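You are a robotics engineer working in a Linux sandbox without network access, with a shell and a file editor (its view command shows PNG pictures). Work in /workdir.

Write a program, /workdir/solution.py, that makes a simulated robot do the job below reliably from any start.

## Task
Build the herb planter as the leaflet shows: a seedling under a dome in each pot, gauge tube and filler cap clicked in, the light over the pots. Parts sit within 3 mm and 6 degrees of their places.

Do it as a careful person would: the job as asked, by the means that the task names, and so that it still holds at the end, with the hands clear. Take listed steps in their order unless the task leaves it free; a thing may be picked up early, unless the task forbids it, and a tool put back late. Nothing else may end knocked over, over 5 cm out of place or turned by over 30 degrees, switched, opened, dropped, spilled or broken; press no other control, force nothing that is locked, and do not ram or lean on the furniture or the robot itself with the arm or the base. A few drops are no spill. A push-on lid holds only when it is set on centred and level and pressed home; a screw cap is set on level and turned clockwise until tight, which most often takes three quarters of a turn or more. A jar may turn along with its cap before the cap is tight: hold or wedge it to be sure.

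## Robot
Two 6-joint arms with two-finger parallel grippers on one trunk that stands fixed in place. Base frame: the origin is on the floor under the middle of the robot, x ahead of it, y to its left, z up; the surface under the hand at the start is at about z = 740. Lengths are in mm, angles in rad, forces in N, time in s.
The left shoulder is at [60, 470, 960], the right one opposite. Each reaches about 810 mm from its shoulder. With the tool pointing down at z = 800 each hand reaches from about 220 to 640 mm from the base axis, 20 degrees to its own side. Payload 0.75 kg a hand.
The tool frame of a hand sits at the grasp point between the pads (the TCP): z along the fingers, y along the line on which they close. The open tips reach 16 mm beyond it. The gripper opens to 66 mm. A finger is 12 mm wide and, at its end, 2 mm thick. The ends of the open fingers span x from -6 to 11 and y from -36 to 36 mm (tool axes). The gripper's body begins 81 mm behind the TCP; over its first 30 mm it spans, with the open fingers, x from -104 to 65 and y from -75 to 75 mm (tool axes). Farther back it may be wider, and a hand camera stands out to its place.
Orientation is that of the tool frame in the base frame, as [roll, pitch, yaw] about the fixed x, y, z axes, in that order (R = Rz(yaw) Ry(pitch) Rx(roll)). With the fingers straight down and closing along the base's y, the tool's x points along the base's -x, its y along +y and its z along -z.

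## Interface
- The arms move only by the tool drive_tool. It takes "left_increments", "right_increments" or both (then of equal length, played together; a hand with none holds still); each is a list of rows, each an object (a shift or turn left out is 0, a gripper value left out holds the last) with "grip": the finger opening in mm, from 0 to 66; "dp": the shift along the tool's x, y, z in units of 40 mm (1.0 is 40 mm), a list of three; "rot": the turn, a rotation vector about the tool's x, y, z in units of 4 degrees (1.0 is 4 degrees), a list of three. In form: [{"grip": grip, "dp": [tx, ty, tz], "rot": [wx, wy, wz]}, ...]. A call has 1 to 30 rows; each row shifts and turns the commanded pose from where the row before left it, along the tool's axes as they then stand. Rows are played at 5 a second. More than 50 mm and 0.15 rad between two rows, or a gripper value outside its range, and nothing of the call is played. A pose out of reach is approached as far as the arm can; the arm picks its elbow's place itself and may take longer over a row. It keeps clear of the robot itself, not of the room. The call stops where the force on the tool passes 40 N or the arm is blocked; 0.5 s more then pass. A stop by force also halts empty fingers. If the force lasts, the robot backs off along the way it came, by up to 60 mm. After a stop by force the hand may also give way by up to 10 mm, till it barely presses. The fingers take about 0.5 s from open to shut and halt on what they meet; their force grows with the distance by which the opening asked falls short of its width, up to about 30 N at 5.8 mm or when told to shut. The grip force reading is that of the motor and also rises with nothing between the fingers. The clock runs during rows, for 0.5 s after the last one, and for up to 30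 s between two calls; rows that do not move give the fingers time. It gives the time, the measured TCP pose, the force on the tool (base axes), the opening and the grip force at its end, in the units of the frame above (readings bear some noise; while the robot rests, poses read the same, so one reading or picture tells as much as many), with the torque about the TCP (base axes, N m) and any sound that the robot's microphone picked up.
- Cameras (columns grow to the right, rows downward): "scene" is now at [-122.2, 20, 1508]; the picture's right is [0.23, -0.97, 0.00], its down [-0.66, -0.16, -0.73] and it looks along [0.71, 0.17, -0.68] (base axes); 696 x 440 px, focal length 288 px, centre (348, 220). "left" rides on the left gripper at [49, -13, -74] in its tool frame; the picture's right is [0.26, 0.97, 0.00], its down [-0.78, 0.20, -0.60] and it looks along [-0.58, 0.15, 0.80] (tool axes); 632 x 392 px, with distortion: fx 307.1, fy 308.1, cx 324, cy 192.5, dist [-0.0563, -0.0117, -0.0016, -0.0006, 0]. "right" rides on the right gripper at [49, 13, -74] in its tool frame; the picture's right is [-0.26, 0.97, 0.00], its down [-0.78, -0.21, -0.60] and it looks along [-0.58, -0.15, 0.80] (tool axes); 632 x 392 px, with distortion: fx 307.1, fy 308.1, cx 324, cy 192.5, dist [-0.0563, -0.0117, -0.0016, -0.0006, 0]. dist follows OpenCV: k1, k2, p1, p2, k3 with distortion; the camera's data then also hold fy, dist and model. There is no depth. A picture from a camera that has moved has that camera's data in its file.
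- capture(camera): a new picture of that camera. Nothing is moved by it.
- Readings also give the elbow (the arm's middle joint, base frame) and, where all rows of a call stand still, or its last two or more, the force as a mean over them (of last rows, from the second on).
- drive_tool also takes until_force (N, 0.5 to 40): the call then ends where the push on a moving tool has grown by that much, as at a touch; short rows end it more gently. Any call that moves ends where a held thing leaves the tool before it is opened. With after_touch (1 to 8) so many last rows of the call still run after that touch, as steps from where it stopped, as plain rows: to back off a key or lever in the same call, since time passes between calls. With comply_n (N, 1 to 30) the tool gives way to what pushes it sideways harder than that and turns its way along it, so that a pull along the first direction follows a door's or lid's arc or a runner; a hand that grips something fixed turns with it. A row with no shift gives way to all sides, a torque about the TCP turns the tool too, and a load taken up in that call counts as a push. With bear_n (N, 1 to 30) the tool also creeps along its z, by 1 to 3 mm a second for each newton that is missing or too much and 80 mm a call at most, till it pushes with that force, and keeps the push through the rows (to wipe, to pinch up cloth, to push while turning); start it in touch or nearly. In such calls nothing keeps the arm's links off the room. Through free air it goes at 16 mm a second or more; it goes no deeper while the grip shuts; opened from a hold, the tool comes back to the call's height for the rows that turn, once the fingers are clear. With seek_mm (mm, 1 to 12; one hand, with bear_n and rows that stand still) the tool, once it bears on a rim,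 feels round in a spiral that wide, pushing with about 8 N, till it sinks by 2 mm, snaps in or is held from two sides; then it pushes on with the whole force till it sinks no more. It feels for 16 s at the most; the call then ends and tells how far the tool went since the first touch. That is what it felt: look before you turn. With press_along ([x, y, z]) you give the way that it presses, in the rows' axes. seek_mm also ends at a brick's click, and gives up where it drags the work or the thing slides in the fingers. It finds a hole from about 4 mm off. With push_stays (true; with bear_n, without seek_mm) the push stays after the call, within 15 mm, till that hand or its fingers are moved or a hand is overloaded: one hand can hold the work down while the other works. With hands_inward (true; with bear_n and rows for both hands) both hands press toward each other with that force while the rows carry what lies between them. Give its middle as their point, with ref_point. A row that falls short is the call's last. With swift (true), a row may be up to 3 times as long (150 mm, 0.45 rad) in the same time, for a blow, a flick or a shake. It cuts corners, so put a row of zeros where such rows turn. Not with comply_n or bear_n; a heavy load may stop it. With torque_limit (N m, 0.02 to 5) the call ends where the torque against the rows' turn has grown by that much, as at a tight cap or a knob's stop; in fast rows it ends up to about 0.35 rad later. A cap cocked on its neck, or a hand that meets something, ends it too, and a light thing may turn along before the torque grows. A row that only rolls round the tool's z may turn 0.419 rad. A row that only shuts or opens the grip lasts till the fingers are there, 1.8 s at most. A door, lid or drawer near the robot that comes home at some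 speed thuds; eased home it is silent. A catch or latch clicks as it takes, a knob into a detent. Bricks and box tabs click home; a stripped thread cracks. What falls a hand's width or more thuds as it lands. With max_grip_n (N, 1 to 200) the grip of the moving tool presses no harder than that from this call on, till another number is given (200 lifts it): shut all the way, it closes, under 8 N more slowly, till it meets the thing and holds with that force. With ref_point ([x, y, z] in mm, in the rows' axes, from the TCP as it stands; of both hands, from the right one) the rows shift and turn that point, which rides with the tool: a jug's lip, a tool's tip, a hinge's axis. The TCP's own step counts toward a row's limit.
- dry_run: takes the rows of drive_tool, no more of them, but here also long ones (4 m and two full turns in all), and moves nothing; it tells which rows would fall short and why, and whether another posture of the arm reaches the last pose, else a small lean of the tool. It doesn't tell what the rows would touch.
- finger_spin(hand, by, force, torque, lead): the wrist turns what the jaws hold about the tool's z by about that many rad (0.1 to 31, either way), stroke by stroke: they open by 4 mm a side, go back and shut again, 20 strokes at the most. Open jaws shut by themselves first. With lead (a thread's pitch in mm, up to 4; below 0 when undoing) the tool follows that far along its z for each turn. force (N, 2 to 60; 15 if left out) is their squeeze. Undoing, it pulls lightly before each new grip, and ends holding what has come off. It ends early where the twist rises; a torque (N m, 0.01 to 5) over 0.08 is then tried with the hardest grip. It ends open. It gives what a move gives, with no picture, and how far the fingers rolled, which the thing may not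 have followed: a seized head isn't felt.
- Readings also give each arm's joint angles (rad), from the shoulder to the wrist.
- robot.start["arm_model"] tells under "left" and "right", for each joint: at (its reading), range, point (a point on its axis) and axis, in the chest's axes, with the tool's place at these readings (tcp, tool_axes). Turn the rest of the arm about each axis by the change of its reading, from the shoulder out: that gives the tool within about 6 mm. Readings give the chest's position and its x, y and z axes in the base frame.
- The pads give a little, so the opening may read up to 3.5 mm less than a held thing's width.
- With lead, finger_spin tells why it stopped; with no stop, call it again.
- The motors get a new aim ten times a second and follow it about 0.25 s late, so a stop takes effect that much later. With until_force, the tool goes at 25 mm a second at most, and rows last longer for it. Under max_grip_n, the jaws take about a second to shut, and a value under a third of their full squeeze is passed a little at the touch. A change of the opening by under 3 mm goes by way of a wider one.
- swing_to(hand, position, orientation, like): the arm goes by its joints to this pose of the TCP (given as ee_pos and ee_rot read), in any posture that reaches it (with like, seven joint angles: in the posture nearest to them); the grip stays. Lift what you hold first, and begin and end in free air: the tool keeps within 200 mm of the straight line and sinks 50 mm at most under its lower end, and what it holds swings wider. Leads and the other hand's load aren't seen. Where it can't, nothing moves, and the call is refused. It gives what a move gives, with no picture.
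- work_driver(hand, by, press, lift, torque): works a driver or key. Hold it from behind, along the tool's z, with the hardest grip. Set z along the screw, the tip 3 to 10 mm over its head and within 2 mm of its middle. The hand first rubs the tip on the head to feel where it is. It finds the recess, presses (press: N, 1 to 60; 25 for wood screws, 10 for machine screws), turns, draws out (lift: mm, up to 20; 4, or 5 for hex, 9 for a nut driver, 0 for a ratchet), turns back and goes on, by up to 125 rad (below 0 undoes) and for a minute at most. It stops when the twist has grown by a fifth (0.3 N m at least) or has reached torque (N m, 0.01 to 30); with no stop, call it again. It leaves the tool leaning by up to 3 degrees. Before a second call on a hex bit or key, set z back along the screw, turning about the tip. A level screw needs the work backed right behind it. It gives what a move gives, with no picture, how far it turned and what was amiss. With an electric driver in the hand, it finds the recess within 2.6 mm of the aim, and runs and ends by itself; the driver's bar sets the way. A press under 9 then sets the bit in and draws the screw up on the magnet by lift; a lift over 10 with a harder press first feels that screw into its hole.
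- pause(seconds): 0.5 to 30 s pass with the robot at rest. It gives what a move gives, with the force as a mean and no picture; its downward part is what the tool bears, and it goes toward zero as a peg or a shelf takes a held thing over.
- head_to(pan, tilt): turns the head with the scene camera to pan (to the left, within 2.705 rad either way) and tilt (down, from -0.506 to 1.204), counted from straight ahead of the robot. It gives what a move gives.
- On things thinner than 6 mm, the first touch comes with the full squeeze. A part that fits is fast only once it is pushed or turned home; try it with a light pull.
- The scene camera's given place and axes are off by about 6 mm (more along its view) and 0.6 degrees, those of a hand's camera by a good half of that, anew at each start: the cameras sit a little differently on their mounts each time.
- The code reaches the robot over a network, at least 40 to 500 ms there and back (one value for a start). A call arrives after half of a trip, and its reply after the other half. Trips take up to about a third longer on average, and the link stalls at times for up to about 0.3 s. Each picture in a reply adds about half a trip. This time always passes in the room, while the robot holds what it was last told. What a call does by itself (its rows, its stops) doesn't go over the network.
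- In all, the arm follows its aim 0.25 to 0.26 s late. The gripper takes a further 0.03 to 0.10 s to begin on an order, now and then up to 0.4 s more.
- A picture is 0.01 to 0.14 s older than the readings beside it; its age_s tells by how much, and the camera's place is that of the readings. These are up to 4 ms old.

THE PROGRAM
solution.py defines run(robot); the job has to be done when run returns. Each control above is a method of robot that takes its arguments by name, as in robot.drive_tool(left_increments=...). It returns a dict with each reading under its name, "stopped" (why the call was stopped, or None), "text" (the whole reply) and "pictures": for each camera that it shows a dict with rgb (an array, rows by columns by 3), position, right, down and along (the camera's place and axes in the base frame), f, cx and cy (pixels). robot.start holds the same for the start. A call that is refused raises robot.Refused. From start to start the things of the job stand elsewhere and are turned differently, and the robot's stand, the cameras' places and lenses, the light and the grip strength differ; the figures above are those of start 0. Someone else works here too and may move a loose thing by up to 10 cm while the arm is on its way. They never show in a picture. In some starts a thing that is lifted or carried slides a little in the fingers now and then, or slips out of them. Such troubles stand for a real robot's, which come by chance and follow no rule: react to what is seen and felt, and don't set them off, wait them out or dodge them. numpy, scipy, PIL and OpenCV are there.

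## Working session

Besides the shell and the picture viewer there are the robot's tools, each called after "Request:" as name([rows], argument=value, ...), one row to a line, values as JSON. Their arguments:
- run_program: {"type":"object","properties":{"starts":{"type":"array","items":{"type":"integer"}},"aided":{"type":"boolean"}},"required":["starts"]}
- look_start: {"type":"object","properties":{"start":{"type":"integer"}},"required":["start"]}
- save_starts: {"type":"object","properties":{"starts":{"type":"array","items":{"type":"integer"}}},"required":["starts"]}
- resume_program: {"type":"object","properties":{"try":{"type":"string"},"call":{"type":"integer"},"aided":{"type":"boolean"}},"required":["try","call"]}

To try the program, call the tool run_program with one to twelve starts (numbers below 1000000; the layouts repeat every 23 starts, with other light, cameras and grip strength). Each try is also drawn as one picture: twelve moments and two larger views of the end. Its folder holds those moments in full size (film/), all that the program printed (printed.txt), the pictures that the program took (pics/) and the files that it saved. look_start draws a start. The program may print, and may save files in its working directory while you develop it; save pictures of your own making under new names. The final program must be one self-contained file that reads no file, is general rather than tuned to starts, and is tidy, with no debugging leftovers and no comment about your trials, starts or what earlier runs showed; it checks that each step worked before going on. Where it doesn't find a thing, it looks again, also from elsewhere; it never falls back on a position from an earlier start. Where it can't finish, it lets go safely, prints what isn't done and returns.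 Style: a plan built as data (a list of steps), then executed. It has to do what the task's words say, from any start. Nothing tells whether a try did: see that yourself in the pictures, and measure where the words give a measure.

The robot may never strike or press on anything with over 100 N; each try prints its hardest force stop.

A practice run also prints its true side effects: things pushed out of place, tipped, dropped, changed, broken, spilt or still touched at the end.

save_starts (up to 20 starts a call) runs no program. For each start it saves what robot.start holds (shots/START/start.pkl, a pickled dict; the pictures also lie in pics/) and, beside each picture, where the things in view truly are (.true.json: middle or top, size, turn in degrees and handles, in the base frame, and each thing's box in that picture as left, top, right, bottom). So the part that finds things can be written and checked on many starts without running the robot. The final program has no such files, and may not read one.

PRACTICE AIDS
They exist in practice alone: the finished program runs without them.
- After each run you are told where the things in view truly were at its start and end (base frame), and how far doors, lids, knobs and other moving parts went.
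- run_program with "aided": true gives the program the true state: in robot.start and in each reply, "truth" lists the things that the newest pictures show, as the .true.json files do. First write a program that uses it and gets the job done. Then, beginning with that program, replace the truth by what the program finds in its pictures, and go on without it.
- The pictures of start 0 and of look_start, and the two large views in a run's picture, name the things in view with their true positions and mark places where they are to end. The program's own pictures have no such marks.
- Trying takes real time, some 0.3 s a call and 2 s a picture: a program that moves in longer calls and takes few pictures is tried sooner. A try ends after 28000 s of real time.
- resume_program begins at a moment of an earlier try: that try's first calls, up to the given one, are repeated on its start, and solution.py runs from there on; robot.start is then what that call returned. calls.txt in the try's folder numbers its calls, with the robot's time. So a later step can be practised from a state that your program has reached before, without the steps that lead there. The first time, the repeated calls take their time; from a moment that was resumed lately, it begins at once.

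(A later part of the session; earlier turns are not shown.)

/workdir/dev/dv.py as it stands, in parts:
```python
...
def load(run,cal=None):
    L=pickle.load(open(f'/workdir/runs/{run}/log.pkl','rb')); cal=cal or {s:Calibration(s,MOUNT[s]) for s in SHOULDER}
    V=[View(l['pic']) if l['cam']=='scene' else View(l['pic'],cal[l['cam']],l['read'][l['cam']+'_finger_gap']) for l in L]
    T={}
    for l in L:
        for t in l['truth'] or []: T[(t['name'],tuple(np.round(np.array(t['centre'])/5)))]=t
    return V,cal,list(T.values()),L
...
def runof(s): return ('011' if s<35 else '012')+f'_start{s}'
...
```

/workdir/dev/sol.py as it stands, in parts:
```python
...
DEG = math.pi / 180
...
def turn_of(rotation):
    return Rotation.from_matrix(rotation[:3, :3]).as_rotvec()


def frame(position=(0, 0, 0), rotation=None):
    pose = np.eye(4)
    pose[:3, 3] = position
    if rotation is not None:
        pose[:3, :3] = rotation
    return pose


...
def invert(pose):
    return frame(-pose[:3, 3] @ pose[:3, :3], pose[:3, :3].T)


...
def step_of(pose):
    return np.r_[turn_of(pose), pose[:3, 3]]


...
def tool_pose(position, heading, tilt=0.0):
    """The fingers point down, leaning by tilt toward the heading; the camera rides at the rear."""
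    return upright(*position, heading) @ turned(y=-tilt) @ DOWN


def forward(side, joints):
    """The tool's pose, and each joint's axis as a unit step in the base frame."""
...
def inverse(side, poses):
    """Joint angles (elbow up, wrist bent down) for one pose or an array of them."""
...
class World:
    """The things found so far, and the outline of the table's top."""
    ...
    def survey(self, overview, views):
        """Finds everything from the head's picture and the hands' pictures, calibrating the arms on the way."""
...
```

```bash
cd /workdir/dev; cat src/50_search.py src/60_world.py
```

```text
# ---------------------------------------------------------------- searching pictures

class Template:
    """A thing's edges and colour marks in one view, to be tried at many poses near its own."""

    def __init__(self, view, thing, area=None, scene=(), most=60):
        self.view, self.shape, self.pose = view, thing.shape, thing.pose
        self.area, self.most = view.layer("open") if area is None else area, most
        self.others = [other for other in scene if other is not thing and not other.shape.clear]
        self.marks = [(colour, carry(thing.pose, marks)) for colour, marks in thing.shape.marks]
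        self.weight = view.weight(thing.middle)

    def edges(self):
        """Points spread evenly over the edges in the picture, and twice the angle of each one's normal."""
        view = self.view
        points, spans = self.shape.edges(carry(invert(self.pose), view.eye))
        points, spans = carry(self.pose, points), spans @ self.pose[:3, :3].T
        along = (view.project(points + 0.1 * spans) - view.project(points)) * 10
        stretch = np.minimum(np.linalg.norm(along, axis=1), 40) + 1e-9
        for other in self.others:
            stretch[other.hides(points, view.eye)] = 1e-9
        picks = np.searchsorted(np.cumsum(stretch), (np.arange(self.most) + 0.5) / self.most * stretch.sum())
        angles = 2 * np.arctan2(along[picks, 0], -along[picks, 1])
        return points[picks], np.c_[np.cos(angles), np.sin(angles)].astype(np.float32)

    def pixels(self, points, moves):
        poses = (invert(self.view.pose) @ moves).astype(np.float32)
        return self.view.pixels(points.astype(np.float32) @ poses[:, :3, :3].transpose(0, 2, 1) + poses[:, None, :3, 3])

    def edge_score(self, moves, blur):
        """For each move, the agreement of the edges in view, and the share that is in view."""
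        points, normals = self.edges
        pixels = self.pixels(points, moves)
        shown = self.view.look_up(self.area, pixels)
        agreement = (self.view.look_up(blur, pixels) * normals).sum(2) * (max(1.0, 0.6 * blur) / 127)
        return self.weight * np.array([(np.maximum(agreement, -0.1) * shown).mean(1), shown.mean(1)])

    def colour_score(self, moves):
        total = np.zeros((2, len(moves)))
        for colour, points in self.marks:
            pixels = self.pixels(points, moves)
            shown = self.view.look_up(self.area, pixels)
            match = self.view.look_up(colour.removeprefix("not "), pixels) / 255
            total += [((1 - match if colour.startswith("not ") else match) * shown).mean(1), shown.mean(1)]
        return self.weight * total / max(len(self.marks), 1)


def share(score):
    return score[0] / (score[1] + 0.06)


def likeness(templates, moves, blur):
    return share(sum(t.edge_score(moves, blur) for t in templates)) + share(sum(t.colour_score(moves) for t in templates))


def climb(score, spread, rounds, count):
    """The best step that sampling finds, drawing ever closer round the best samples."""
    random, spread = np.random.default_rng(0), np.asarray(spread, float)
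    middle, scatter = np.zeros(len(spread)), np.eye(len(spread))
    best = middle
    for index in range(rounds):
        draws = middle + random.normal(size=(count, len(spread))) @ np.linalg.cholesky(scatter).T
        draws[0] = best
        leaders = draws[np.argsort(-score(draws * spread, index / rounds))[:max(6, count // 12)]]
        scatter = 0.3 * scatter + 0.7 * (leaders - middle).T @ (leaders - middle) / len(leaders)
        middle, best = leaders.mean(0), leaders[0]
    return best * spread


def snap(fit, views, spread, areas=None, scene=()):
    """Moves a fit's thing to where it looks most like the pictures, within about the spread."""
    thing, free = fit.thing, np.flatnonzero(spread)
    templates = [Template(view, thing, areas and areas[view], scene) for view in views if view.faces(thing)]
    if not templates:
        return 0.0
    anchor = fit.anchor @ motion(fit.step)

    def moves(steps):
        return anchor @ motions(steps @ np.eye(6)[free]) @ invert(anchor)

    def score(steps, progress):
        return likeness(templates, moves(steps), 3.0 if progress < 0.5 else 1.0) - 0.004 * ((steps / spread[free]) ** 2).sum(1)

    best = moves(climb(score, spread[free], 8, 50 * len(free))[None])
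    fit.step[:] = step_of(invert(fit.anchor) @ best[0] @ anchor)
    fit.update()
    return float(likeness(templates, best, 1.0)[0])


def scan(shape, stance, views, areas, spots, count):
    """The poses, in one stance and at one of the spots each, where the shape looks most like the pictures."""
    standing = abs(stance[2, 2]) > 0.99
    period = shape.period if stance is shape.stances[0] else 2 * math.pi
    yaws = [0.0] if standing and shape.round else np.arange(-period / 2, period / 2, 1.4 * shape.grain / shape.radius)
    scores = np.zeros((len(yaws), len(spots)))
    tiles = np.unique(np.floor(spots[:, :2] / (50 * shape.grain)), axis=0, return_inverse=True)[1].ravel()
    for members in (np.flatnonzero(tiles == tile) for tile in range(tiles.max() + 1)):
        middle = spots[members].mean(0)
        moves = motions(np.c_[np.zeros((len(members), 3)), spots[members] - middle])
        worth = {view: view.look_up(areas[view], view.project(spots[members] + 20 * UP)).mean() * view.weight(middle) for view in views}
        seeing = sorted((view for view in views if worth[view]), key=worth.get)[-6:]
        for index, yaw in enumerate(yaws if seeing else ()):
            templates = [Template(view, Thing(shape, upright(*middle, yaw) @ stance), areas[view], most=36) for view in seeing]
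            colour = share(sum(template.colour_score(moves) for template in templates))
            likely = colour > 0.5
            if likely.any():
                edges = sum(template.edge_score(moves[likely], 1.0 if shape.grain < 5 else 3.0) for template in templates)
                scores[index, members[likely]] = np.minimum(colour[likely], 0.85) + share(edges)
    best, poses = scores.max(0), []
    while len(poses) < count and best.max() > 0:
        index = best.argmax()
        poses.append(upright(*spots[index], yaws[scores[:, index].argmax()]) @ stance)
        best[np.linalg.norm(spots - spots[index], axis=1) < 4 * shape.grain] = 0
    return poses


def find_mount(views):
    """Finds where the camera sits on its hand from the fingers' outlines, which all its pictures share."""
    calibration, blend = views[0].calibration, copy.copy(views[0])
    blend.rgb = np.mean([view.rgb for view in views], 0).astype(np.uint8)
    blend.calibration, blend.given, blend.layers = None, calibration.given_mount, {}
    blend.update()
    fingers, spread = Thing(Fingers(blend.gap), np.eye(4)), np.r_[[0.3 * DEG] * 3, 3.0, 3.0, 6.0]
    fit = Fit(fingers, spread, blend.pose)
    template = Template(blend, fingers)

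    def score(steps, progress):
        moves = blend.pose @ motions(np.c_[0 * steps, steps]) @ invert(blend.pose)
        return template.edge_score(moves, 7.0 if progress < 0.5 else 3.0)[0]

    fit.step[3:] = climb(score, 1.3 * spread[3:], 8, 400)
    fit.update()
    adjust([blend], [fit], (), (8, 5, 3, 2, 2))
    if fit.support > 0.6:
        calibration.seen_mount = invert(fingers.pose) @ calibration.given_mount
    for view in views:
        view.forget()
        view.update()
    return fit.support


def align(views, things):
    """Finds an arm's errors roughly, so that its pictures agree with the things already known."""
    calibration = views[0].calibration
    templates = {view: [Template(view, thing, scene=things, most=50) for thing in things if view.faces(thing)] for view in views}
    slopes = {view: calibration.slopes(view.reading, view.pose) * Calibration.SPREAD for view in views}
    # The errors turn the hand by degrees, but shift its fingertips by millimetres only.
    shifts = np.vstack([(adjoint(invert(view.tool)) @ slopes[view])[3:] for view in views]) / (5.0 * math.sqrt(len(views)))
    root = np.linalg.cholesky(np.linalg.inv(np.eye(shifts.shape[1]) + shifts.T @ shifts))
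    slopes = {view: adjoint(invert(view.pose)) @ slopes[view] @ root for view in views}
    modes = np.linalg.svd(np.vstack([np.repeat((300, 1), 3)[:, None] * own for own in slopes.values()]))[2][:4].T
    spread = np.r_[[1.4] * 4, 13.0, 10.0]

    def score(steps, progress):
        total = -0.02 * ((steps / spread) ** 2).sum(1)
        for view, group in templates.items():
            moves = view.pose @ np.linalg.inv(motions(steps[:, :4] @ (slopes[view] @ modes).T)) @ invert(view.pose)
            moves[:, :2, 3] += steps[:, 4:]
            for template in group:
                matched, shown = template.colour_score(moves)
                total += matched - 0.6 * shown + template.edge_score(moves, 7.0 if progress < 0.6 else 3.0)[0]
        return total

    best = climb(score, spread, 12, 250)
    calibration.values += Calibration.SPREAD * (root @ modes @ best[:4])
    for view in views:
        view.update()
    return best[4:]
# ---------------------------------------------------------------- the things on the table

SURE = 0.7


def resting(shape, shift):
    """How far a thing at rest may be from a guess at its pose."""
    height, tilt = (3.0, 2.0) if shape in (DECK, LAMP, LEAFLET) else (0.3, 0.1)
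    return spread_of(shift, height, tilt, shift / shape.radius / DEG)


class World:
    """The things found so far, and the outline of the table's top."""

    def __init__(self):
        self.things, self.corners = [], None

    def all(self, *shapes):
        return [thing for thing in self.things if thing.shape in shapes]

    def first(self, shape):
        return next(iter(self.all(shape)), None)

    def find_table(self, view):
        xs, ys = np.arange(100, 1000, 4), np.arange(-1000, 1000, 4)
        spots = lattice(xs, ys, [TABLE])
        blue = ndimage.binary_opening(view.look_up("blue", view.project(spots)).reshape(len(xs), len(ys)) > 160, iterations=2)
        labels = ndimage.label(ndimage.binary_dilation(blue, iterations=3))[0] * blue
        top = spots[labels.ravel() == np.bincount(labels[blue]).argmax(), :2]
        self.corners = cv2.boxPoints(cv2.minAreaRect(top.astype(np.float32))).astype(float)

    def inland(self, points):
        """How far the points lie inside the table's edge."""
        sides = np.roll(self.corners, -1, 0) - self.corners
        normals = sides[:, ::-1] * (-1, 1) / np.linalg.norm(sides, axis=1)[:, None]
        return (points[..., :2] @ normals.T - (self.corners * normals).sum(1)).min(-1)

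    def ground(self, spots):
        """The spots, each at the height of the table or of a tray's floor."""
        spots = np.c_[spots[:, :2], np.full(len(spots), TABLE)]
        for tray in self.all(TRAY):
            spots[(np.abs(carry(invert(tray.pose), spots)[:, :2]) < TRAY.high[:2]).all(1), 2] = TABLE + 4
        return spots

    def spots(self, grain, margin=0.0, near=None, reach=math.inf):
        """A grid of spots on the table, perhaps only those within reach of a point."""
        spots = lattice(*(np.arange(low, high, grain) for low, high in zip(self.corners.min(0), self.corners.max(0))))
        spots = spots[self.inland(spots) > margin]
        return self.ground(spots if near is None else spots[np.linalg.norm(spots - near[:2], axis=1) < reach])

    def overlaps(self, thing):
        inner = carry(thing.pose, thing.shape.middle + 0.75 * (thing.shape.skin - thing.shape.middle))
        return any(other.distance(inner).min() < 0 or length(other.middle - thing.middle) < 25 for other in self.things
                   if other is not thing and (other.shape is TRAY) == (thing.shape is TRAY))

    def search(self, shape, views, count=1, stances=1, near=None, reach=math.inf):
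        """Adds up to count more things of one shape that the views show, and gives them."""
        spots = self.spots(shape.grain, 0.6 * (shape.high - shape.middle)[:2].min(), near, reach)
        for thing in self.things if shape.grain < 5 else ():
            spots = spots[thing.distance(spots + 10 * UP) > 5]
        solid = [thing for thing in self.things if thing.shape is not TRAY or shape is TRAY]
        areas = {view: view.unexplained(solid) for view in views}
        rated, found, step = [], [], 0.7 * shape.grain
        for stance in shape.stances[:stances] if len(spots) else ():
            for pose in scan(shape, stance, views, areas, spots, count + 7):
                fit = Fit(Thing(shape, pose), resting(shape, 2 * shape.grain))
                snap(fit, views, np.array([0, 0, step / shape.radius, step, step, 0]), areas)
                if not self.overlaps(fit.thing):
                    adjust(views, [fit], self.things, (4, 3, 2))
                    templates = [Template(view, fit.thing, areas[view]) for view in views]
                    rated.append((fit.rating + likeness(templates, np.eye(4)[None], 1.0)[0], fit))
        self.rated = []
        for merit, fit in sorted(rated, key=lambda pair: -pair[0]):
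            if not self.overlaps(fit.thing):
                self.rated.append((merit, fit.rating))
            if fit.rating > SURE and len(found) < count and not self.overlaps(fit.thing):
                found.append(fit.thing)
                self.things.append(fit.thing)
        return found

    def refine(self, views, reaches, shift=3.0):
        """Fits the cameras and all things to each other."""
        fits = [Fit(thing, resting(thing.shape, shift)) for thing in self.things]
        adjust(views, fits, self.things, reaches, calibrate=True)
        return fits

    def turn_trough(self, views):
        """Settles at which end of the trough the float's well stands."""
        trough = self.first(TROUGH)
        poses, edges = (trough.pose, trough.pose @ turned(z=math.pi)), []
        for trough.pose in poses:
            outlines = [Outline(view, trough, self.things).near((*GAUGE, 42), 20) for view in views]
            edges.append(sum(outline.measure(2).support()[0] for outline in outlines if len(outline.points)))
        trough.pose = poses[int(np.argmax(edges))]
        return edges

    def survey(self, overview, views):
        """Finds everything from the head's picture and the hands' pictures, calibrating the arms on the way."""
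        self.find_table(overview)
        for shape in (TROUGH, LEAFLET, DECK, LAMP):
            self.search(shape, [overview])
        shifts = []
        for calibration in dict.fromkeys(view.calibration for view in views):
            own = [view for view in views if view.calibration is calibration]
            find_mount(own)
            shifts.append(align(own, self.things))
        move = frame((*np.mean(shifts, 0), 0))
        for thing in self.things:
            thing.pose = move @ thing.pose
        views = [overview, *views]
        overview.given = move @ overview.given
        overview.update()
        self.refine(views, (14, 10, 7, 5), 15.0)
        self.log = [np.array(shifts).round(), np.round(self.turn_trough(views))]
        self.refine(views, (5, 4, 3), 10.0)
        self.find_table(overview)
        for group in ((TRAY,), (POT, SEEDLING), (CAP, FLOAT, POST, DOME, TUBE)):
            for shape in group:
                self.search(shape, views, STOCK[shape])
                self.log.append(shape.name[-4:] + " " + "|".join("%.2f %.2f" % r for r in self.rated[STOCK[shape] - 1:STOCK[shape] + 1]))
            fits = self.refine(views, (4, 3, 2))
        self.things = [fit.thing for fit in fits if fit.rating > SURE]
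        if self.missing():
            self.log.append("MISSING " + str([shape.name for shape in self.missing()]))
            self.complete(views)
            fits = self.refine(views, (4, 3, 2))
        return fits

    def missing(self):
        return [shape for shape, count in STOCK.items() if len(self.all(shape)) < count]

    def complete(self, views, near=None, reach=math.inf):
        """Looks for what is missing, also lying down or upside down."""
        for shape in self.missing():
            self.search(shape, views, STOCK[shape] - len(self.all(shape)), len(shape.stances), near, reach)
```

```bash
cd /workdir/dev; cat dv.py xlib.py t20.py build.py; cat ../solution.py
```

```text
import os; os.environ['OMP_NUM_THREADS']=os.environ['OPENBLAS_NUM_THREADS']='1'
import sys,pickle,time,glob; sys.path.insert(0,'/workdir/dev')
exec(open('/workdir/dev/build.py').read())
import sol; from sol import *
from show import sheet
np.set_printoptions(suppress=True,linewidth=170,precision=2)
def reading_of(rd,side): return frame(rd[side+'_ee_pos'],Rotation.from_euler('xyz',rd[side+'_ee_rot']).as_matrix())
MOUNT={'left':frame((48.6,-12.8,-73.9),turn((-0.544,-0.419,1.265))),'right':frame((48.6,12.8,-74.3),turn((-0.448,-0.583,1.760)))}
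def load(run,cal=None):
    L=pickle.load(open(f'/workdir/runs/{run}/log.pkl','rb')); cal=cal or {s:Calibration(s,MOUNT[s]) for s in SHOULDER}
    V=[View(l['pic']) if l['cam']=='scene' else View(l['pic'],cal[l['cam']],l['read'][l['cam']+'_finger_gap']) for l in L]
    T={}
    for l in L:
        for t in l['truth'] or []: T[(t['name'],tuple(np.round(np.array(t['centre'])/5)))]=t
    return V,cal,list(T.values()),L
NAMES={'planter trough':'TROUGH','planter deck':'DECK','seedling pot':'POT','basil seedling':'SEEDLING','seedling dome':'DOME','level float':'FLOAT','light post':'POST'}
def true_things(T):
    out=[]
    for t in T:
        if t['name'] in NAMES:
            th=Thing(getattr(sol,NAMES[t['name']]),upright(*t['centre'][:2],t['foot_top_z'][0],t['yaw']*DEG))
            if not any(length(o.middle-th.middle)<8 for o in out): out.append(th)
    return out
def draw(view,things,z=1,scene=None,gamma=1,crop=None,mask=True):
    im=(255*(view.rgb[...,::-1]/255.)**gamma).astype('u1')
    if mask:
        m=view.layer('open'); im[(m==0)&(cv2.dilate(m,np.ones((3,3)))>0)]=(255,0,255)
    im=cv2.resize(im,None,fx=z,fy=z,interpolation=cv2.INTER_CUBIC)
    for t in things:
        if not view.faces(t): continue
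        o=Outline(view,t,things if scene is None else scene)
        if not len(o.points): continue
        o.measure(2); ok=(o.strength>0)&(abs(o.misses())<1.1)
        for u,k in zip((view.project(carry(t.pose,o.points))+.5)*z-.5,ok):
            cv2.circle(im,tuple(np.rint(u*8).astype(int).tolist()),8 if z>1.4 else 4,(0,255,255) if k else (0,0,255),-1,cv2.LINE_AA,3)
    if crop is not None:
        c=(view.project(np.array(crop[0],float))*z).astype(int); r=int(crop[1]*z); im=np.pad(im,((r,r),(r,r),(0,0))); c=np.clip(c,0,[im.shape[1]-2*r,im.shape[0]-2*r]); im=im[c[1]:c[1]+2*r,c[0]:c[0]+2*r]
    return im

def topdown(v,z,x0=200,x1=850,y0=-650,y1=750,res=1.5):
    X,Y=np.meshgrid(np.arange(x1,x0,-res),np.arange(y1,y0,-res),indexing='ij'); u=v.project(np.stack([X,Y,0*X+z],-1)).astype('f4')
    return cv2.remap(v.rgb[...,::-1],u,None,cv2.INTER_LINEAR),v.look_up('open',u)
def runof(s): return ('011' if s<35 else '012')+f'_start{s}'
def calibrated(s):
    V,cal,T,L=load(runof(s)); S=true_things(T)
    for side in cal:
        vs=[v for v in V if v.calibration is cal[side]]; sup=find_mount(vs); assert sup>.6,(s,side,sup)
        cal[side].values[12:14]-=align(vs,[t for t in S if t.shape in(TROUGH,DECK,POT)]); [v.update() for v in vs]
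    F=[Fit(t,spread_of(.4,.3,2 if t.shape is DECK else .1,.4)) for t in S]
    adjust(V,F,S,(10,7,5,3,2,2),True)
    for v in V: v.forget()
    return V,S,F

def truecal(s):
    f=f'/tmp/tc{s}.pkl'
    if not os.path.exists(f):
        V,S,F=calibrated(s); cal={v.calibration.side:v.calibration for v in V if v.calibration}
        pickle.dump(({k:(c.values,c.seen_mount) for k,c in cal.items()},[v.slack for v in V],[(t.shape.name,t.pose,ff.support) for t,ff in zip(S,F)]),open(f,'wb'))
    C,SL,S=pickle.load(open(f,'rb')); V,cal,T,L=load(runof(s))
    for k in cal: cal[k].values[:]=C[k][0]; cal[k].seen_mount=C[k][1]
    for v,sl in zip(V,SL): v.slack[:]=sl; v.update()
    return V,[Thing(getattr(sol,n.upper()),p) for n,p,_ in S],[x[2] for x in S]

def compare(found,S):
    """rigid 2D fit, then residuals"""
    pairs=[]
    for t in S:
        c=[f for f in found if f.shape is t.shape]
        if c: pairs.append((t,min(c,key=lambda f:length(f.pose[:2,3]-t.pose[:2,3]))))
    A=np.array([t.pose[:2,3] for t,f in pairs]); B=np.array([f.pose[:2,3] for t,f in pairs]); ok=np.linalg.norm(A-B,axis=1)<25
    a,b=A[ok].mean(0),B[ok].mean(0); M=(B[ok]-b).T@(A[ok]-a); ang=np.arctan2(M[0,1]-M[1,0],M[0,0]+M[1,1]); R=turn((0,0,ang))[:2,:2]
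    e=np.linalg.norm((B-b)@R.T+a-A,axis=1)
    yaws={t.shape.name:round(float(wrapped(yaw_of(f.pose)+ang-yaw_of(t.pose),t.shape.period)/DEG),1) for t,f in pairs if not t.shape.round}
    return f'maxerr {e.max():.1f} {list(yaws.values())}'
import numpy as np, pickle, os, sys, time
from scipy.spatial.transform import Rotation as Rot
def Rz(a): return Rot.from_euler('z',a,degrees=True).as_matrix()
def Ry(a): return Rot.from_euler('y',a,degrees=True).as_matrix()
def Rx(a): return Rot.from_euler('x',a,degrees=True).as_matrix()
DOWN=np.diag([-1.,1,-1])
SH={'left':np.array([60,470,960.]),'right':np.array([60,-470,960.])}
CAMP={'left':np.array([49,-13,-74.]),'right':np.array([49,13,-74.])}
CAMR={'left':np.array([[0.26,0.97,0],[-.78,.2,-.6],[-.58,.15,.8]]).T,'right':np.array([[-0.26,0.97,0],[-.78,-.21,-.6],[-.58,-.15,.8]]).T}
def tool(head,tilt): return Rz(head)@Ry(-tilt)@DOWN
def wristdist(side,p,R): return np.linalg.norm(p-199.7*R[:,2]-SH[side])
def view(side,target,R,dist,px=(324,85)):
    d=CAMR[side]@np.array([(px[0]-324)/307,(px[1]-192)/308,1.]); d/=np.linalg.norm(d)
    return np.array(target,float)-R@(CAMP[side]+dist*d)
def lowest(p,R):
    pts=np.array([[x,y,-81] for x in(-104,65) for y in(-75,75)]+[[0,36,16],[0,-36,16]])
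    return (pts@R.T+p)[:,2].min()
LOG=[]
class Arm:
    def __init__(s,robot,side):
        s.r=robot; s.side=side; s.read(robot.start); s.cp=s.p.copy(); s.cR=s.R.copy()
    def read(s,d):
        s.p=np.array(d[s.side+'_ee_pos']); s.R=Rot.from_euler('xyz',d[s.side+'_ee_rot']).as_matrix(); s.d=d
    def rows(s,p,R,step=35,rstep=0.13):
        dp=p-s.cp; rv=Rot.from_matrix(s.cR.T@R).as_rotvec()
        n=max(1,int(np.ceil(max(np.linalg.norm(dp)/step,np.linalg.norm(rv)/rstep))))
        rows=[]; Rc=s.cR.copy()
        for i in range(n):
            rows.append({'dp':list(map(float,Rc.T@dp/n/40)),'rot':list(map(float,np.degrees(rv/n)/4))})
            Rc=Rc@Rot.from_rotvec(rv/n).as_matrix()
        return rows
    def go(s,p,R,grip=None,step=35,hold=2,verbose=True,**kw):
        p=np.array(p,float)
        if wristdist(s.side,p,R)>598: print('UNREACH',s.side,p,wristdist(s.side,p,R)); return None
        rows=s.rows(p,R,step)+[{} for _ in range(hold)]
        if grip is not None: rows[0]['grip']=grip
        for i in range(0,len(rows),30):
            d=s.r.drive_tool(**{s.side+'_increments':rows[i:i+30]},**kw)
        s.cp=p; s.cR=R; s.read(d)
        if verbose: print(s.side,'cmd',p.round(),'err',np.round(s.p-p,1),np.round(np.degrees(Rot.from_matrix(s.R@R.T).as_rotvec()),2),d['stopped'],d['clock'], d[s.side+'_contact_force'])
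        return d
    def cap(s,tag,cam=None):
        cam=cam or s.side
        d=s.r.capture(camera=cam); LOG.append(dict(tag=tag,cam=cam,pic=d['pictures'][cam],truth=d.get('truth'),read={k:v for k,v in s.d.items() if k not in('pictures','truth')})); return d
def save(): pickle.dump(LOG,open('log.pkl','wb'))
def rv(v): return Rot.from_rotvec(v).as_matrix()
def fk(side,q):
    sg=1 if side=='right' else -1
    p=np.array([60,-470.*sg,960]); R=rv([0,0,sg*q[0]])@rv([0,q[1],0]); p=p+R@[60,0,300]
    R=R@rv([0,q[2],0]); p=p+R@[0,0,300]
    R=R@rv([0,0,sg*q[3]])@rv([0,q[4],0])@rv([0,0,sg*q[5]])
    return p+R@[0,0,199.8],R
def ik(side,p,R):
    sg=1 if side=='right' else -1
    w=p-199.8*R[:,2]-SH[side]; d=np.linalg.norm(w); a=np.hypot(60,300); b=300.
    yaw=np.arctan2(w[1],w[0]); el=np.arctan2(np.hypot(w[0],w[1]),w[2])
    u=el-np.arccos(np.clip((a*a+d*d-b*b)/(2*a*d),-1,1)); f=el+np.arccos(np.clip((b*b+d*d-a*a)/(2*b*d),-1,1))
    q1=u-np.arctan2(60,300); M=(rv([0,0,yaw])@rv([0,f,0])).T@R
    return np.array([sg*yaw,q1,f-q1,sg*np.arctan2(M[1,2],M[0,2]),np.arccos(np.clip(M[2,2],-1,1)),sg*np.arctan2(M[2,1],-M[2,0])])
from dv import *
import resource
for s in eval(sys.argv[1]):
    V,cal,T,L=load(runof(s)); S=true_things(T); W=World(); t0=time.time()
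    F=W.survey(V[0],V[1:])
    print(s,'%.0fs'%(time.time()-t0),resource.getrusage(0).ru_maxrss//1000,'MB',W.log[0].tolist(),W.log[1],' ;; '.join(W.log[2:]),compare(W.things,S),'minrating',min((round(float(f.rating),2),f.thing.shape.name) for f in F),len(F),flush=True)
    cv2.imwrite(f'/tmp/sc{s}.png',draw(V[0],W.things,1)[60:330,90:640])
import glob,sys
src='\n\n'.join(open(f).read().rstrip('\n')+'\n' for f in sorted(glob.glob('/workdir/dev/src/*.py')))
open('/workdir/dev/sol.py','w').write(src)
import sys; sys.path.insert(0,'/workdir/dev')
from xlib import *
RS=[(350,0,980,40,10),(370,-110,1000,110,-15),(460,-70,980,70,15),(320,-80,1000,10,-15),(260,-210,1030,10,-10),(500,-170,990,70,0),(470,-290,980,-40,-10),(540,-370,980,40,-10),(440,-530,1010,110,-15),(370,-400,1030,20,-25)]
LS=[(310,-180,1040,10,-20),(320,-50,990,10,-10),(400,-100,980,70,10),(440,-140,1010,130,-25),(410,-360,1050,30,-25),(540,-440,1020,-50,-20),(450,-450,990,-30,-15),(400,-380,980,-85,5)]
def run(robot):
    L=Arm(robot,'left'); R=Arm(robot,'right')
    L.go([170,560,1020],tool(30,0),verbose=False); R.go([170,-560,1020],tool(-30,0),verbose=False)
    robot.head_to(pan=0,tilt=.85); R.cap('scene','scene')
    for A,sg,S in ((R,1,RS),(L,-1,LS)):
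        A.go([300,-250*sg,1020],tool(20*sg,0),verbose=False,step=48,hold=0)
        for x,y,z,h,t in S:
            A.go([x,y*sg,z],tool(h*sg,t),verbose=False,step=48); A.cap('survey')
        A.go([170,-560*sg,1020],tool(-30*sg,0),verbose=False,step=48)
    save()
```

View /workdir/start0/pics/000_scene.png

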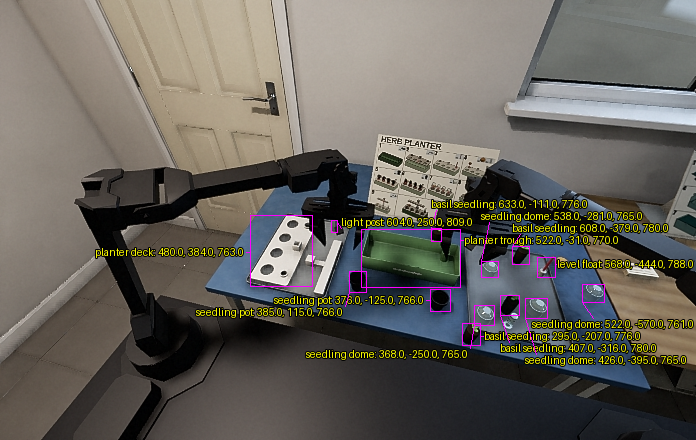

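```bash
cd /workdir/dev; cat show.py; cat design.py | head -60; ls /tmp/tc*.pkl | wc -l; ls ../runs | tail -40; cat ../runs/012_start35/calls.txt | head -20
```

```text
import pickle,cv2,numpy as np,sys
def sheet(ims,cols,out):
    h=max(i.shape[0] for i in ims); w=max(i.shape[1] for i in ims)
    ims=[np.pad(i,((0,h-i.shape[0]),(0,w-i.shape[1]),(0,0))) for i in ims]
    while len(ims)%cols: ims.append(ims[0]*0)
    cv2.imwrite(out,np.vstack([np.hstack(ims[i:i+cols]) for i in range(0,len(ims),cols)]))
if __name__=='__main__':
    L=pickle.load(open(sys.argv[1]+'/log.pkl','rb'))
    idx=eval(sys.argv[2]); g=float(sys.argv[4]) if len(sys.argv)>4 else 1
    ims=[]
    for i in idx:
        if i>=len(L): continue
        im=(255*(L[i]['pic']['rgb'][...,::-1]/255.)**g).astype('u1').copy()
        cv2.putText(im,f"{i} {L[i]['tag']}",(5,385),0,0.6,(0,255,255),2); ims.append(im)
    sheet(ims,3 if len(ims)>4 else 2,sys.argv[3])
import sys; sys.path.insert(0,'/workdir/dev')
from vis import *; from xlib import *
rng=np.random.default_rng(1)
L=pickle.load(open('runs/009_start19/log.pkl','rb'))
m=np.max([l['pic']['rgb'].max(2) for l in L[3:10]],0); bad=cv2.dilate((cv2.medianBlur(m,5)<100).astype('u1'),np.ones((31,31)))
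bad[250:,:200]=1
cam=Cam(L[3]['pic'])
def design(n,x0,x1,y0,y1,need):
    X,Y=np.meshgrid(np.arange(x0,x1,25),np.arange(y0,y1,25),indexing='ij'); P=np.stack([X,Y,0*X+765],-1).reshape(-1,3)
    C=[]
    while len(C)<2500:
        p=np.array([rng.integers(25,61)*10,rng.integers(-60,10)*10,rng.integers(98,106)*10.]); h=rng.integers(-8,16)*10; t=rng.integers(-6,4)*5
        R=tool(h,t)
        if not 380<wristdist('right',p,R)<580: continue
        q=ik('right',p,R)
        if q[4]<.5 or q[4]>2.05 or abs(q[5])>1.9 or abs(q[3])>1.0: continue
        cam.p=p+R@CAMP['right']; cam.R=R@CAMR['right']; uv=cam.project(P).round().astype(int); d=np.linalg.norm(P-cam.p,axis=1)
        ok=(uv>20).all(1)&(uv<[612,372]).all(1)&((P-cam.p)@cam.R[:,2]>50); ok[ok]=bad[uv[ok,1],uv[ok,0]]==0
        C.append((p,h,t,q,ok*np.clip((620-d)/220,0,1)))
    W=np.array([c[4] for c in C]); sel=list(rng.integers(0,len(C),n))
    for it in range(5):
        for k in range(n):
            o=W[sel].sum(0)-W[sel[k]]; sel[k]=int(np.argmin(np.exp(-need*(o+W)).sum(1)))
    sel.sort(key=lambda i:-C[i][3][0])
    for i in sel: print(C[i][0],C[i][1],C[i][2],C[i][3].round(2))
    print(np.minimum(9,W[sel].sum(0).round()).astype(int).reshape(X.shape)[::-2,::-1])
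design(10,225,800,-625,300,.9)
design(7,225,750,-725,100,.9)
23
002_start1
004_start0
005_start0
006_start0
007_start0
008_start0
009_start1
009_start16
009_start19
010_start0
010_start14
011_start23
011_start24
011_start25
011_start26
011_start27
011_start28
011_start29
011_start30
011_start31
011_start32
011_start33
011_start34
012_start35
012_start36
012_start37
012_start38
012_start39
012_start40
012_start41
012_start42
012_start43
012_start44
012_start45
1 4.0 s drive_tool
2 7.6 s drive_tool
3 8.9 s head_to
4 9.1 s capture
5 11.6 s drive_tool
6 13.9 s drive_tool
7 14.1 s capture
8 17.5 s drive_tool
9 17.8 s capture
10 20.4 s drive_tool
11 20.6 s capture
12 23.6 s drive_tool
13 23.8 s capture
14 25.9 s drive_tool
15 26.2 s capture
16 29.3 s drive_tool
17 29.5 s capture
18 33.8 s drive_tool
19 34.0 s capture
20 37.4 s drive_tool
```

```bash
cd /workdir/dev; cat > cache_worlds.py <<'EOF'
from dv import *
for s in eval(sys.argv[1]):
    V,cal,T,L=load(runof(s)); W=World(); F=W.survey(V[0],V[1:])
    pickle.dump(([(t.shape.name,t.pose) for t in W.things],W.corners,{k:(c.values,c.seen_mount) for k,c in cal.items()}),open(f'/workdir/dev/worlds/w{s%23}.pkl','wb'))
    print(s,len(W.things),flush=True)
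EOF
mkdir -p worlds; (nohup python cache_worlds.py "range(23,46)" > /tmp/cw.log 2>&1 &)
cat > /workdir/solution.py <<'EOF'
import sys; sys.path.insert(0,'/workdir/dev')
import os; os.environ['OMP_NUM_THREADS']=os.environ['OPENBLAS_NUM_THREADS']='1'
from sol import *
import pickle
np.set_printoptions(suppress=True,linewidth=170,precision=1)
LOG=[]
class A:
    def __init__(s,robot,side):
        s.r,s.side=robot,side; s.take(robot.start); s.cmd=s.reading
        s.mid=np.array([0,10,-7,0,9,0])*1e-3; s.half=np.array([3,14,10,7,9,7])*1e-3; s.way=np.zeros(6)
    def take(s,d):
        s.d=d; s.reading=frame(d[s.side+'_ee_pos'],Rotation.from_euler('xyz',d[s.side+'_ee_rot']).as_matrix()); s.q=inverse(s.side,s.reading)
    def drive(s,poses,hold=1,**kw):
        rows=[]
        for p in poses:
            st=step_of(invert(s.cmd)@p); s.cmd=p
            rows.append({'dp':(st[3:]/40).tolist(),'rot':(st[:3]/4/DEG).tolist()})
        rows+=[{}]*hold
        for i in range(0,len(rows),30): d=s.r.drive_tool(**{s.side+'_increments':rows[i:i+30]},**kw)
        s.take(d); LOG.append((s.side,s.cmd,s.reading,d['clock'],d[s.side+'_contact_force'],d[s.side+'_joint angles']))
    def go(s,p):
        a,b=inverse(s.side,s.cmd),inverse(s.side,p); n=int(max(abs(a-b).max()/.06,2))
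        s.drive([forward(s.side,a+(b-a)*(i+1)/n)[0] for i in range(n)])
    def fine(s,p,n=2,hold=1):
        want=inverse(s.side,p); q0=s.q; way=np.sign(want-s.q); c=want-(s.mid-way*s.half)
        small=abs(want-s.q)<np.array([.3,.3,.3,1.5,1.5,3])*1e-3
        a=inverse(s.side,s.cmd); c[small]=a[small]
        s.drive([forward(s.side,a+(c-a)*(i+1)/n)[0] for i in range(n)],hold)
        moved=(s.q-q0)*way>np.array([.4,.4,.4,1.5,1.5,1.5])*1e-3
        lag=s.q-c
        s.mid[moved]=(lag+way*s.half)[moved]
        s.mid=np.clip(s.mid,lag-s.half,lag+s.half)
        print(s.side[0],'want',(want-q0)*1e3,'got',(s.q-q0)*1e3,'lag',lag*1e3,'err',s.reading[:3,3]-p[:3,3],turn_of(s.reading@invert(p))/DEG)
def run(robot):
    rng=np.random.default_rng(0)
    L,R=A(robot,'left'),A(robot,'right')
    L.go(tool_pose((170,560,1020),.5,0)); print(L.d['text'])
    for base,h,t in (((400,-60,930),50,0),((450,30,930),50,25)):
        R.go(tool_pose(np.add(base,(0,0,40)),h*DEG,t*DEG)); p=tool_pose(base,h*DEG,t*DEG)
        R.fine(p,3); R.fine(p); R.fine(p)
        for k in range(8):
            p=frame((*rng.normal(size=2)*1.5,-4))@p; R.fine(p)
        print('lateral')
        for k in range(5):
            p=frame((*rng.normal(size=2)*1.5,0))@p; R.fine(p); R.fine(p)
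        print('pause'); 
        for k in range(3):
            R.take(robot.pause(seconds=2)); print(R.reading[:3,3]-p[:3,3])
    pickle.dump(LOG,open('log.pkl','wb'))
EOF
```

```text
(no output)
```

Request:
run_program(starts=[0], aided=true)

```text
start 0: the program ran to its end; ended at 80 s after 51 calls; force stops 0; side effects: none; picture: runs/013_start0/film.png
truly, at the start (base frame, mm): planter trough middle [522.0, -31.0, 770.0], turned -91.0 degrees; planter deck middle [480.0, 384.0, 763.0], turned 180.0 degrees; seedling pot middle [376.0, -125.0, 766.0], turned -120.0 degrees; basil seedling middle [608.0, -379.0, 780.0], turned -98.0 degrees; seedling dome middle [538.0, -281.0, 765.0], turned -110.0 degrees; seedling pot middle [752.0, -350.0, 766.0], turned -96.0 degrees; basil seedling middle [295.0, -207.0, 776.0], turned -163.0 degrees; seedling dome middle [522.0, -570.0, 761.0], turned 11.0 degrees; seedling pot middle [385.0, 115.0, 766.0], turned 65.0 degrees; basil seedling middle [407.0, -316.0, 780.0], turned 133.0 degrees; seedling dome middle [368.0, -250.0, 765.0], turned -9.0 degrees; seedling pot middle [618.0, -304.0, 770.0], turned 21.0 degrees; basil seedling middle [633.0, -111.0, 776.0], turned -130.0 degrees; seedling dome middle [426.0, -395.0, 765.0], turned -2.0 degrees; level float middle [568.0, -444.0, 788.0], turned -91.0 degrees; light post middle [604.0, 250.0, 809.0], turned -90.0 degrees
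truly, at the end (base frame, mm): planter trough middle [522.0, -31.0, 770.0], turned -91.0 degrees; planter deck middle [480.0, 384.0, 763.0], turned 180.0 degrees; seedling pot middle [376.0, -125.0, 766.0], turned -120.0 degrees; seedling dome middle [538.0, -281.0, 765.0], turned -110.0 degrees; seedling pot middle [752.0, -350.0, 766.0], turned -96.0 degrees; basil seedling middle [295.0, -207.0, 776.0], turned -163.0 degrees; seedling pot middle [385.0, 115.0, 766.0], turned 65.0 degrees; basil seedling middle [407.0, -316.0, 780.0], turned 133.0 degrees; seedling dome middle [368.0, -250.0, 765.0], turned -9.0 degrees; basil seedling middle [633.0, -111.0, 776.0], turned -130.0 degrees; seedling dome middle [426.0, -395.0, 765.0], turned -2.0 degrees; light post middle [604.0, 250.0, 809.0], turned -90.0 degrees; grow light middle [437.0, 250.0, 757.0], turned 0.0 degrees; gauge tube middle [358.0, -313.0, 774.0], turned 101.0 degrees; parts tray middle [480.0, 326.0, 746.0], turned -90.0 degrees; herb planter leaflet middle [814.0, -60.0, 873.0], turned -93.0 degrees
3] err [-1.3  0.4 -1.3] [0.1 0.5 0. ]
r want [ 1.7  4.1  2.5 -9.8 -9.5  4.1] got [  4.8  -0.8   4.3 -27.5  -7.2  12. ] lag [-1.2 -3.1 -5.3 -3.9  5.7  1.6] err [ 0.5 -1.   2.3] [-0.4 -0.7 -0.1]
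r want [ -3.   10.5   1.3  17.5 -11.   -7.5] got [ -5.2  10.7   1.7  33.8 -10.8 -22.9] lag [ 2.7 -3.  -4.9 -1.5  5.9  0.2] err [-1.2  0.7 -0.3] [0.3 0.5 0.5]
r want [  3.4  -0.8  14.3 -17.1 -14.2  17.2] got [  1.8   0.7   9.  -23.3 -11.8  23.8] lag [ -4.9  26.5 -10.2   6.3   8.3  -7.2] err [ 2.  -0.7  0.9] [-0.  -0.2 -0.4]
r want [ 2.3 13.2 -8.4  5.8 -3.4 -5.6] got [  7.    9.3 -13.1   4.3  -7.5  -7. ] lag [-0.2 -5.4  5.2 -9.2  4.2  5.4] err [-1.   3.3  4.6] [ 0.5 -0.5  0.4]
r want [ 0.5 10.2  6.5 -1.3 -3.9  7.9] got [ 0.2 11.2 13.8  8.8 -5.5 16.6] lag [-0.5 -4.4 -7.5 -0.4  2.6  0.2] err [-2.1 -0.3 -3.3] [ 0.2  0.9 -0.6]
lateral
r want [ -1.3   9.2 -26.3  -9.2  10.4 -11. ] got [ -2.4  12.  -37.6 -16.4  26.5 -18.1] lag [ 4.5 -1.6  1.2 -2.4  0.7  7.1] err [ 1.2 -1.6  1.2] [-0.7 -0.2  0.3]
r want [  1.   -2.8  11.3   7.2 -16.1   7.1] got [  0.2  -1.4  15.9  18.1 -26.4  10.3] lag [ -2.4  27.8 -14.2  -5.6   8.4  -3.7] err [-0.6  1.3 -1.8] [ 0.6  0.4 -0.3]
r want [ -0.3  -2.   -3.4 -10.3   9.7  -4.5] got [ -0.4  -0.2 -11.3 -12.9  24.1 -16.1] lag [-2.8 29.6 -2.   5.8  4.8 -1.3] err [-0.1 -1.1  0.6] [-0.7 -0.   0.6]
r want [  0.2  -1.9   7.9   2.6 -14.4  11.6] got [  0.6  -2.5  11.7  12.4 -24.9  21. ] lag [ -2.2  29.  -18.2   1.6  12.3  -5.9] err [-0.9  2.  -0.2] [ 0.8  0.4 -0.5]
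r want [ -0.4  18.5 -37.2  -9.6  26.   -9.8] got [  0.2  10.7 -28.7 -22.9  25.2 -16.4] lag [ 4.4 -6.8 10.3  2.3 -6.6  1.5] err [ 0.7 -2.1  1.9] [-0.6 -0.7  0.5]
r want [-0.6  7.8 -8.5 13.3  0.9  6.6] got [ -2.4  10.6 -15.1  22.3   5.4  12.7] lag [ 2.5 -4.   3.7 -2.7 -1.1 -6.4] err [0.  0.6 0.3] [ 0.4  0.5 -0.5]
r want [  0.1  13.5 -23.9  -7.9   9.6  -8.6] got [ -1.5  17.  -29.6 -22.   12.7  -8.8] lag [ 1.  -0.5 -2.  -2.8  1.9  7.4] err [ 3.  -1.7 -0.3] [-0.5 -0.6  0. ]
r want [ 1.6 -3.5  5.6 14.1 -3.1  0.3] got [  4.9  -0.1   9.2  22.1 -12.   -4.5] lag [ -0.2  30.9 -18.4  -8.8  11.    2.8] err [-2.4  2.6 -2.8] [0.3 0.2 0.4]
r want [-6.  -9.1  7.2 -6.7  3.9  1.7] got [-11.9  -3.7   5.9  -5.9  21.1  -5.8] lag [ -0.1  36.4 -19.8   6.   10.2  -3. ] err [ 1.  -4.8 -4.4] [-1.1  0.6  0. ]
r want [  5.9  -5.5   1.4  -0.8 -17.2   7.5] got [ 10.   -9.3  10.6  -8.2 -34.9  15.5] lag [ -2.   32.5 -10.5  -2.2  10.5   1.4] err [-0.3  2.   0.5] [ 0.4 -0.6 -0.1]
pause
[0.2 2.4 1.9]
[-0.2  2.3  2.7]
[-0.1  2.3  3.2]
```

```bash
cd /workdir; head -60 runs/013_start0/printed.txt
```

```text
clock: 6.0
left_ee_pos: [170.8, 559.5, 1018.3]
left_ee_rot: [-3.123, 0.002, -2.641]
left_contact_force: [2.8, 1.3, 1.4]
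left_wrist_torque: [0.18, -0.08, 0.03]
left_finger_gap: 66.1
left_grip_force: 0.1
left_joint angles: [-0.707, -0.737, 0.0, 2.321, 0.019, 1.56, -0.208]
left_elbow: [-59.0, 368.1, 1222.0]
right_ee_pos: [328.8, -127.7, 1033.3]
right_ee_rot: [-3.129, -0.007, -3.136]
right_contact_force: [-1.2, -1.3, 0.1]
right_wrist_torque: [0.08, 0.01, 0.03]
right_finger_gap: 66.1
right_grip_force: 0.0
right_joint angles: [0.906, 0.272, 0.0, 1.297, -0.002, 1.587, 0.901]
right_elbow: [145.0, -360.9, 1233.2]
left joints allow a turn about the tool's z of: [2.793, -3.142]
chest position: [0.1, 0.2, 960.0]
chest axes: [[1.0, 0.0, 0.0], [0.0, 1.0, 0.0], [0.0, 0.0, 1.0]]
head pan, tilt: [0.23, 0.75]
r want [  -0.4   12.3  118.9   -1.6 -130.2   -1.6] got [  -2.2   14.6  120.6   -3.2 -141.2   -1.1] lag [  1.2  -1.8 -15.3   5.4   7.1   0.4] err [ 2.1  0.5 -1.7] [ 0.2 -0.3 -0.1]
r want [ 1.8 -2.2 -1.7  1.6 10.9 -0.4] got [ 4.4 -1.  -3.8 10.3 18.8 -0.5] lag [-2.3 27.4  2.6  0.  -3.1 -0.1] err [-3.1  1.1  0. ] [0.  0.6 0.1]
r want [-2.6 -1.2  2.1 -8.7 -7.8  0.1] got [ -6.1  -1.7   7.6 -15.3 -16.9  -4.7] lag [  0.3  27.  -11.8   7.4   5.8  -4.7] err [ 2.8 -1.6 -1.4] [-0.1 -0.4  0.1]
r want [ 3.   2.1  4.9  6.6 -3.   4.2] got [ 6.3 -0.9  4.3 10.2 -4.4 11.3] lag [ -2.4  -4.  -12.5  -3.1   4.5   0.1] err [-1.6  2.   1.8] [ 0.4 -0.  -0.2]
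r want [-4.6  8.3  4.6 -3.5 -7.9 -8.3] got [ -7.2   9.1   7.2  -9.2  -6.3 -15.2] lag [  0.9  -3.2 -10.    5.3   6.1   7.1] err [ 1.4 -2.4 -1.2] [-0.4 -0.1  0.3]
r want [  4.5   0.9   7.8   5.6 -13.7   8.8] got [  5.    0.5  16.   12.3 -22.5   9.5] lag [-4.5 -3.6 -1.9 -2.1 -2.7 -6.2] err [-1.3  0.9 -2.2] [ 0.3  0.3 -0.1]
r want [ -1.7  13.1 -17.6  -6.6   5.5  -1.9] got [ -0.1   6.7 -18.  -14.3  12.5   7.7] lag [  3.  -10.   17.7   4.3 -13.7   1.5] err [-0.1 -1.2  3.6] [-0.3 -0.3 -0.4]
r want [ -2.3  -0.5  26.5   7.6 -26.1 -10.3] got [ -4.2   0.6  22.9  16.4 -30.5 -17.4] lag [ 1.1 19.1 -5.9 -1.  -0.1  0.7] err [0.6 1.8 0.5] [0.6 0.1 0.2]
r want [ 3.3 -0.8 16.5 -8.7 -8.8  8.6] got [  5.3  -1.6   3.2 -20.5  -1.5  17.4] lag [ -2.9  18.3 -19.3   1.2   7.2  -4.5] err [2.2 0.6 4.4] [-0.1 -0.8 -0.3]
r want [  2.7  -6.8  40.5  11.8 -26.9  -4.2] got [  1.5  -0.6  46.7  22.6 -30.3 -14.3] lag [ -4.2  24.5 -13.2  -2.    3.8  -0.7] err [-1.9 -0.1 -5.1] [-0.   0.8  0.4]
r want [  2.7 -11.5  16.9 -10.8 -14.4  11.6] got [  0.6  -4.1  11.1 -13.3  -6.9  20. ] lag [ -6.3  31.9 -19.    9.5  11.2  -6.2] err [ 0.9 -1.4 -2.2] [-0.5  0.2 -0.6]
lateral
r want [  2.7 -11.   12.3   2.5 -10.3  -7.8] got [  5.9 -14.   16.    2.  -11.  -11.5] lag [ -3.1  28.9 -15.3  -4.9  10.6   4.1] err [-1.6  0.5  0.5] [-0.  -0.   0.4]
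r want [-3.2  3.  -3.7  0.4  0.7  3.7] got [ -5.2  -1.2   2.4   3.9 -10.4   7.9] lag [ 0.8 -3.3 10.8 -1.   0.2 -5.6] err [0.9 0.4 0.4] [ 0.5 -0.2 -0.4]
r want [  3.   10.7 -17.9  -3.5  16.3  -3.3] got [  5.3   7.9 -24.1 -14.3  22.3  -5.9] lag [-2.9 -6.   4.7  2.2 -1.4  5.8] err [ 1.  -0.1  3.3] [-0.3 -0.6  0.4]
r want [-2.3  2.8  6.1 10.8 -6.   2.6] got [ -3.    2.4  19.5  17.5 -23.   -6.5] lag [ 2.4 -6.5 -2.  -5.1 -0.4 -0.7] err [-0.8  0.6 -3.7] [0.4 0.1 0.4]
r want [  3.4   6.5 -24.3  -6.7  21.8  11.8] got [  2.8   9.8 -41.4 -12.3  40.7  15.2] lag [-4.2 -3.2  0.9  3.4  0.5 -4.8] err [ 1.3 -0.6  3.3] [-0.4 -0.1 -0.2]
r want [  0.6  -3.3  17.1   5.6 -18.9  -3.4] got [  0.6  -2.2  27.4  16.4 -32.4 -14.6] lag [-4.2 25.9 -8.8  0.2  5.1 -1.9] err [-1.7  1.3 -3.6] [0.5 0.4 0.5]
r want [  2.1  -2.   -8.7 -10.8  12.7  13.2] got [  2.5  -0.  -28.5 -19.5  32.8  25.2] lag [-3.8 28.  -8.6  5.5  7.2 -3.9] err [ 1.7 -0.2  4.8] [-0.4 -0.3 -0.6]
r want [ -0.4  -2.   19.9   8.7 -20.1 -12. ] got [ -1.   -3.1  36.   12.3 -40.3 -18.2] lag [  1.6  26.9 -12.5  -4.9   5.    3.8] err [-0.4  0.2 -4.2] [ 0.4 -0.   0.3]
r want [ -1.2   5.1 -23.4  -3.6  23.4   4.5] got [ -1.4   1.  -27.9  -8.2  35.1  14.2] lag [ 1.4 -5.2  3.1  4.5 -1.3 -0.5] err [ 0.2 -1.4  3.5] [-0.3 -0.1 -0.5]
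r want [  0.2   4.1   4.5   4.6 -11.7  -9.7] got [  0.4   2.9  15.9  11.3 -28.9 -19.8] lag [ 1.8 -6.4 -5.5 -2.8 -0.5  3.4] err [-0.7  1.3 -2.7] [0.5 0.  0.5]
pause
[-0.8  0.9 -3.3]
[-0.7  0.8 -4.1]
[-0.9  0.7 -4.6]
r want [   1.7   18.5  100.7   -0.6 -124.6    2. ] got [   1.3   22.9   94.9    0.3 -115.8   -0.6] lag [ -4.6  -2.  -11.4  -0.4   8.2   0.2] err [-0.2 -0.5 -1.3] [-0.3  0.2  0.1]
r want [ 0.4 -4.4  5.9 -0.9 -8.7  2.6] got [ 1.5  1.  -0.5  1.4 -7.5  0.7] lag [ -3.5  31.4 -17.7   1.    9.4   0.9] err [-0.3  1.4 -1.1] [0.  0.1 0.1]
r want [-1.1 -5.4  6.4 -2.3 -1.2  1.9] got [  0.   -9.8  20.8 -11.7  -9.5   1.5] lag [ 3.6 27.  -3.3  1.7 -0.1  2.5] err [-0.1 -1.6 -2. ] [-0.4 -0.4  0.1]
r want [ -1.1  -2.7  12.    9.2 -11.    0.9] got [-1.7 -1.1  1.4 17.1 -4.  -3.8] lag [  2.9  28.7 -13.9  -4.3   6.8  -1.4] err [-0.2  1.3  2.4] [0.3 0.2 0.2]
r want [  2.   -0.3  21.6  -8.8 -19.2   6.6] got [  1.2  -0.1  26.6 -13.6 -22.9   4. ] lag [-3.9 28.9 -8.9  4.8  3.2 -3.9] err [ 0.8 -1.1 -1.7] [-0.3 -0.2  0.1]
r want [  2.7  -3.5  14.5   3.8 -12.5   5.1] got [  2.2  -2.6  16.4  12.8 -12.3   2.7] lag [-4.3 29.7 -7.  -0.2  3.4 -6.3] err [-1.3  0.4 -1.3] [0.1 0.5 0. ]
r want [ 1.7  4.1  2.5 -9.8 -9.5  4.1] got [  4.8  -0.8   4.3 -27.5  -7.2  12. ] lag [-1.2 -3.1 -5.3 -3.9  5.7  1.6] err [ 0.5 -1.   2.3] [-0.4 -0.7 -0.1]
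r want [ -3.   10.5   1.3  17.5 -11.   -7.5] got [ -5.2  10.7   1.7  33.8 -10.8 -22.9] lag [ 2.7 -3.  -4.9 -1.5  5.9  0.2] err [-1.2  0.7 -0.3] [0.3 0.5 0.5]
r want [  3.4  -0.8  14.3 -17.1 -14.2  17.2] got [  1.8   0.7   9.  -23.3 -11.8  23.8] lag [ -4.9  26.5 -10.2   6.3   8.3  -7.2] err [ 2.  -0.7  0.9] [-0.  -0.2 -0.4]
r want [ 2.3 13.2 -8.4  5.8 -3.4 -5.6] got [  7.    9.3 -13.1   4.3  -7.5  -7. ] lag [-0.2 -5.4  5.2 -9.2  4.2  5.4] err [-1.   3.3  4.6] [ 0.5 -0.5  0.4]
r want [ 0.5 10.2  6.5 -1.3 -3.9  7.9] got [ 0.2 11.2 13.8  8.8 -5.5 16.6] lag [-0.5 -4.4 -7.5 -0.4  2.6  0.2] err [-2.1 -0.3 -3.3] [ 0.2  0.9 -0.6]
lateral
r want [ -1.3   9.2 -26.3  -9.2  10.4 -11. ] got [ -2.4  12.  -37.6 -16.4  26.5 -18.1] lag [ 4.5 -1.6  1.2 -2.4  0.7  7.1] err [ 1.2 -1.6  1.2] [-0.7 -0.2  0.3]
```

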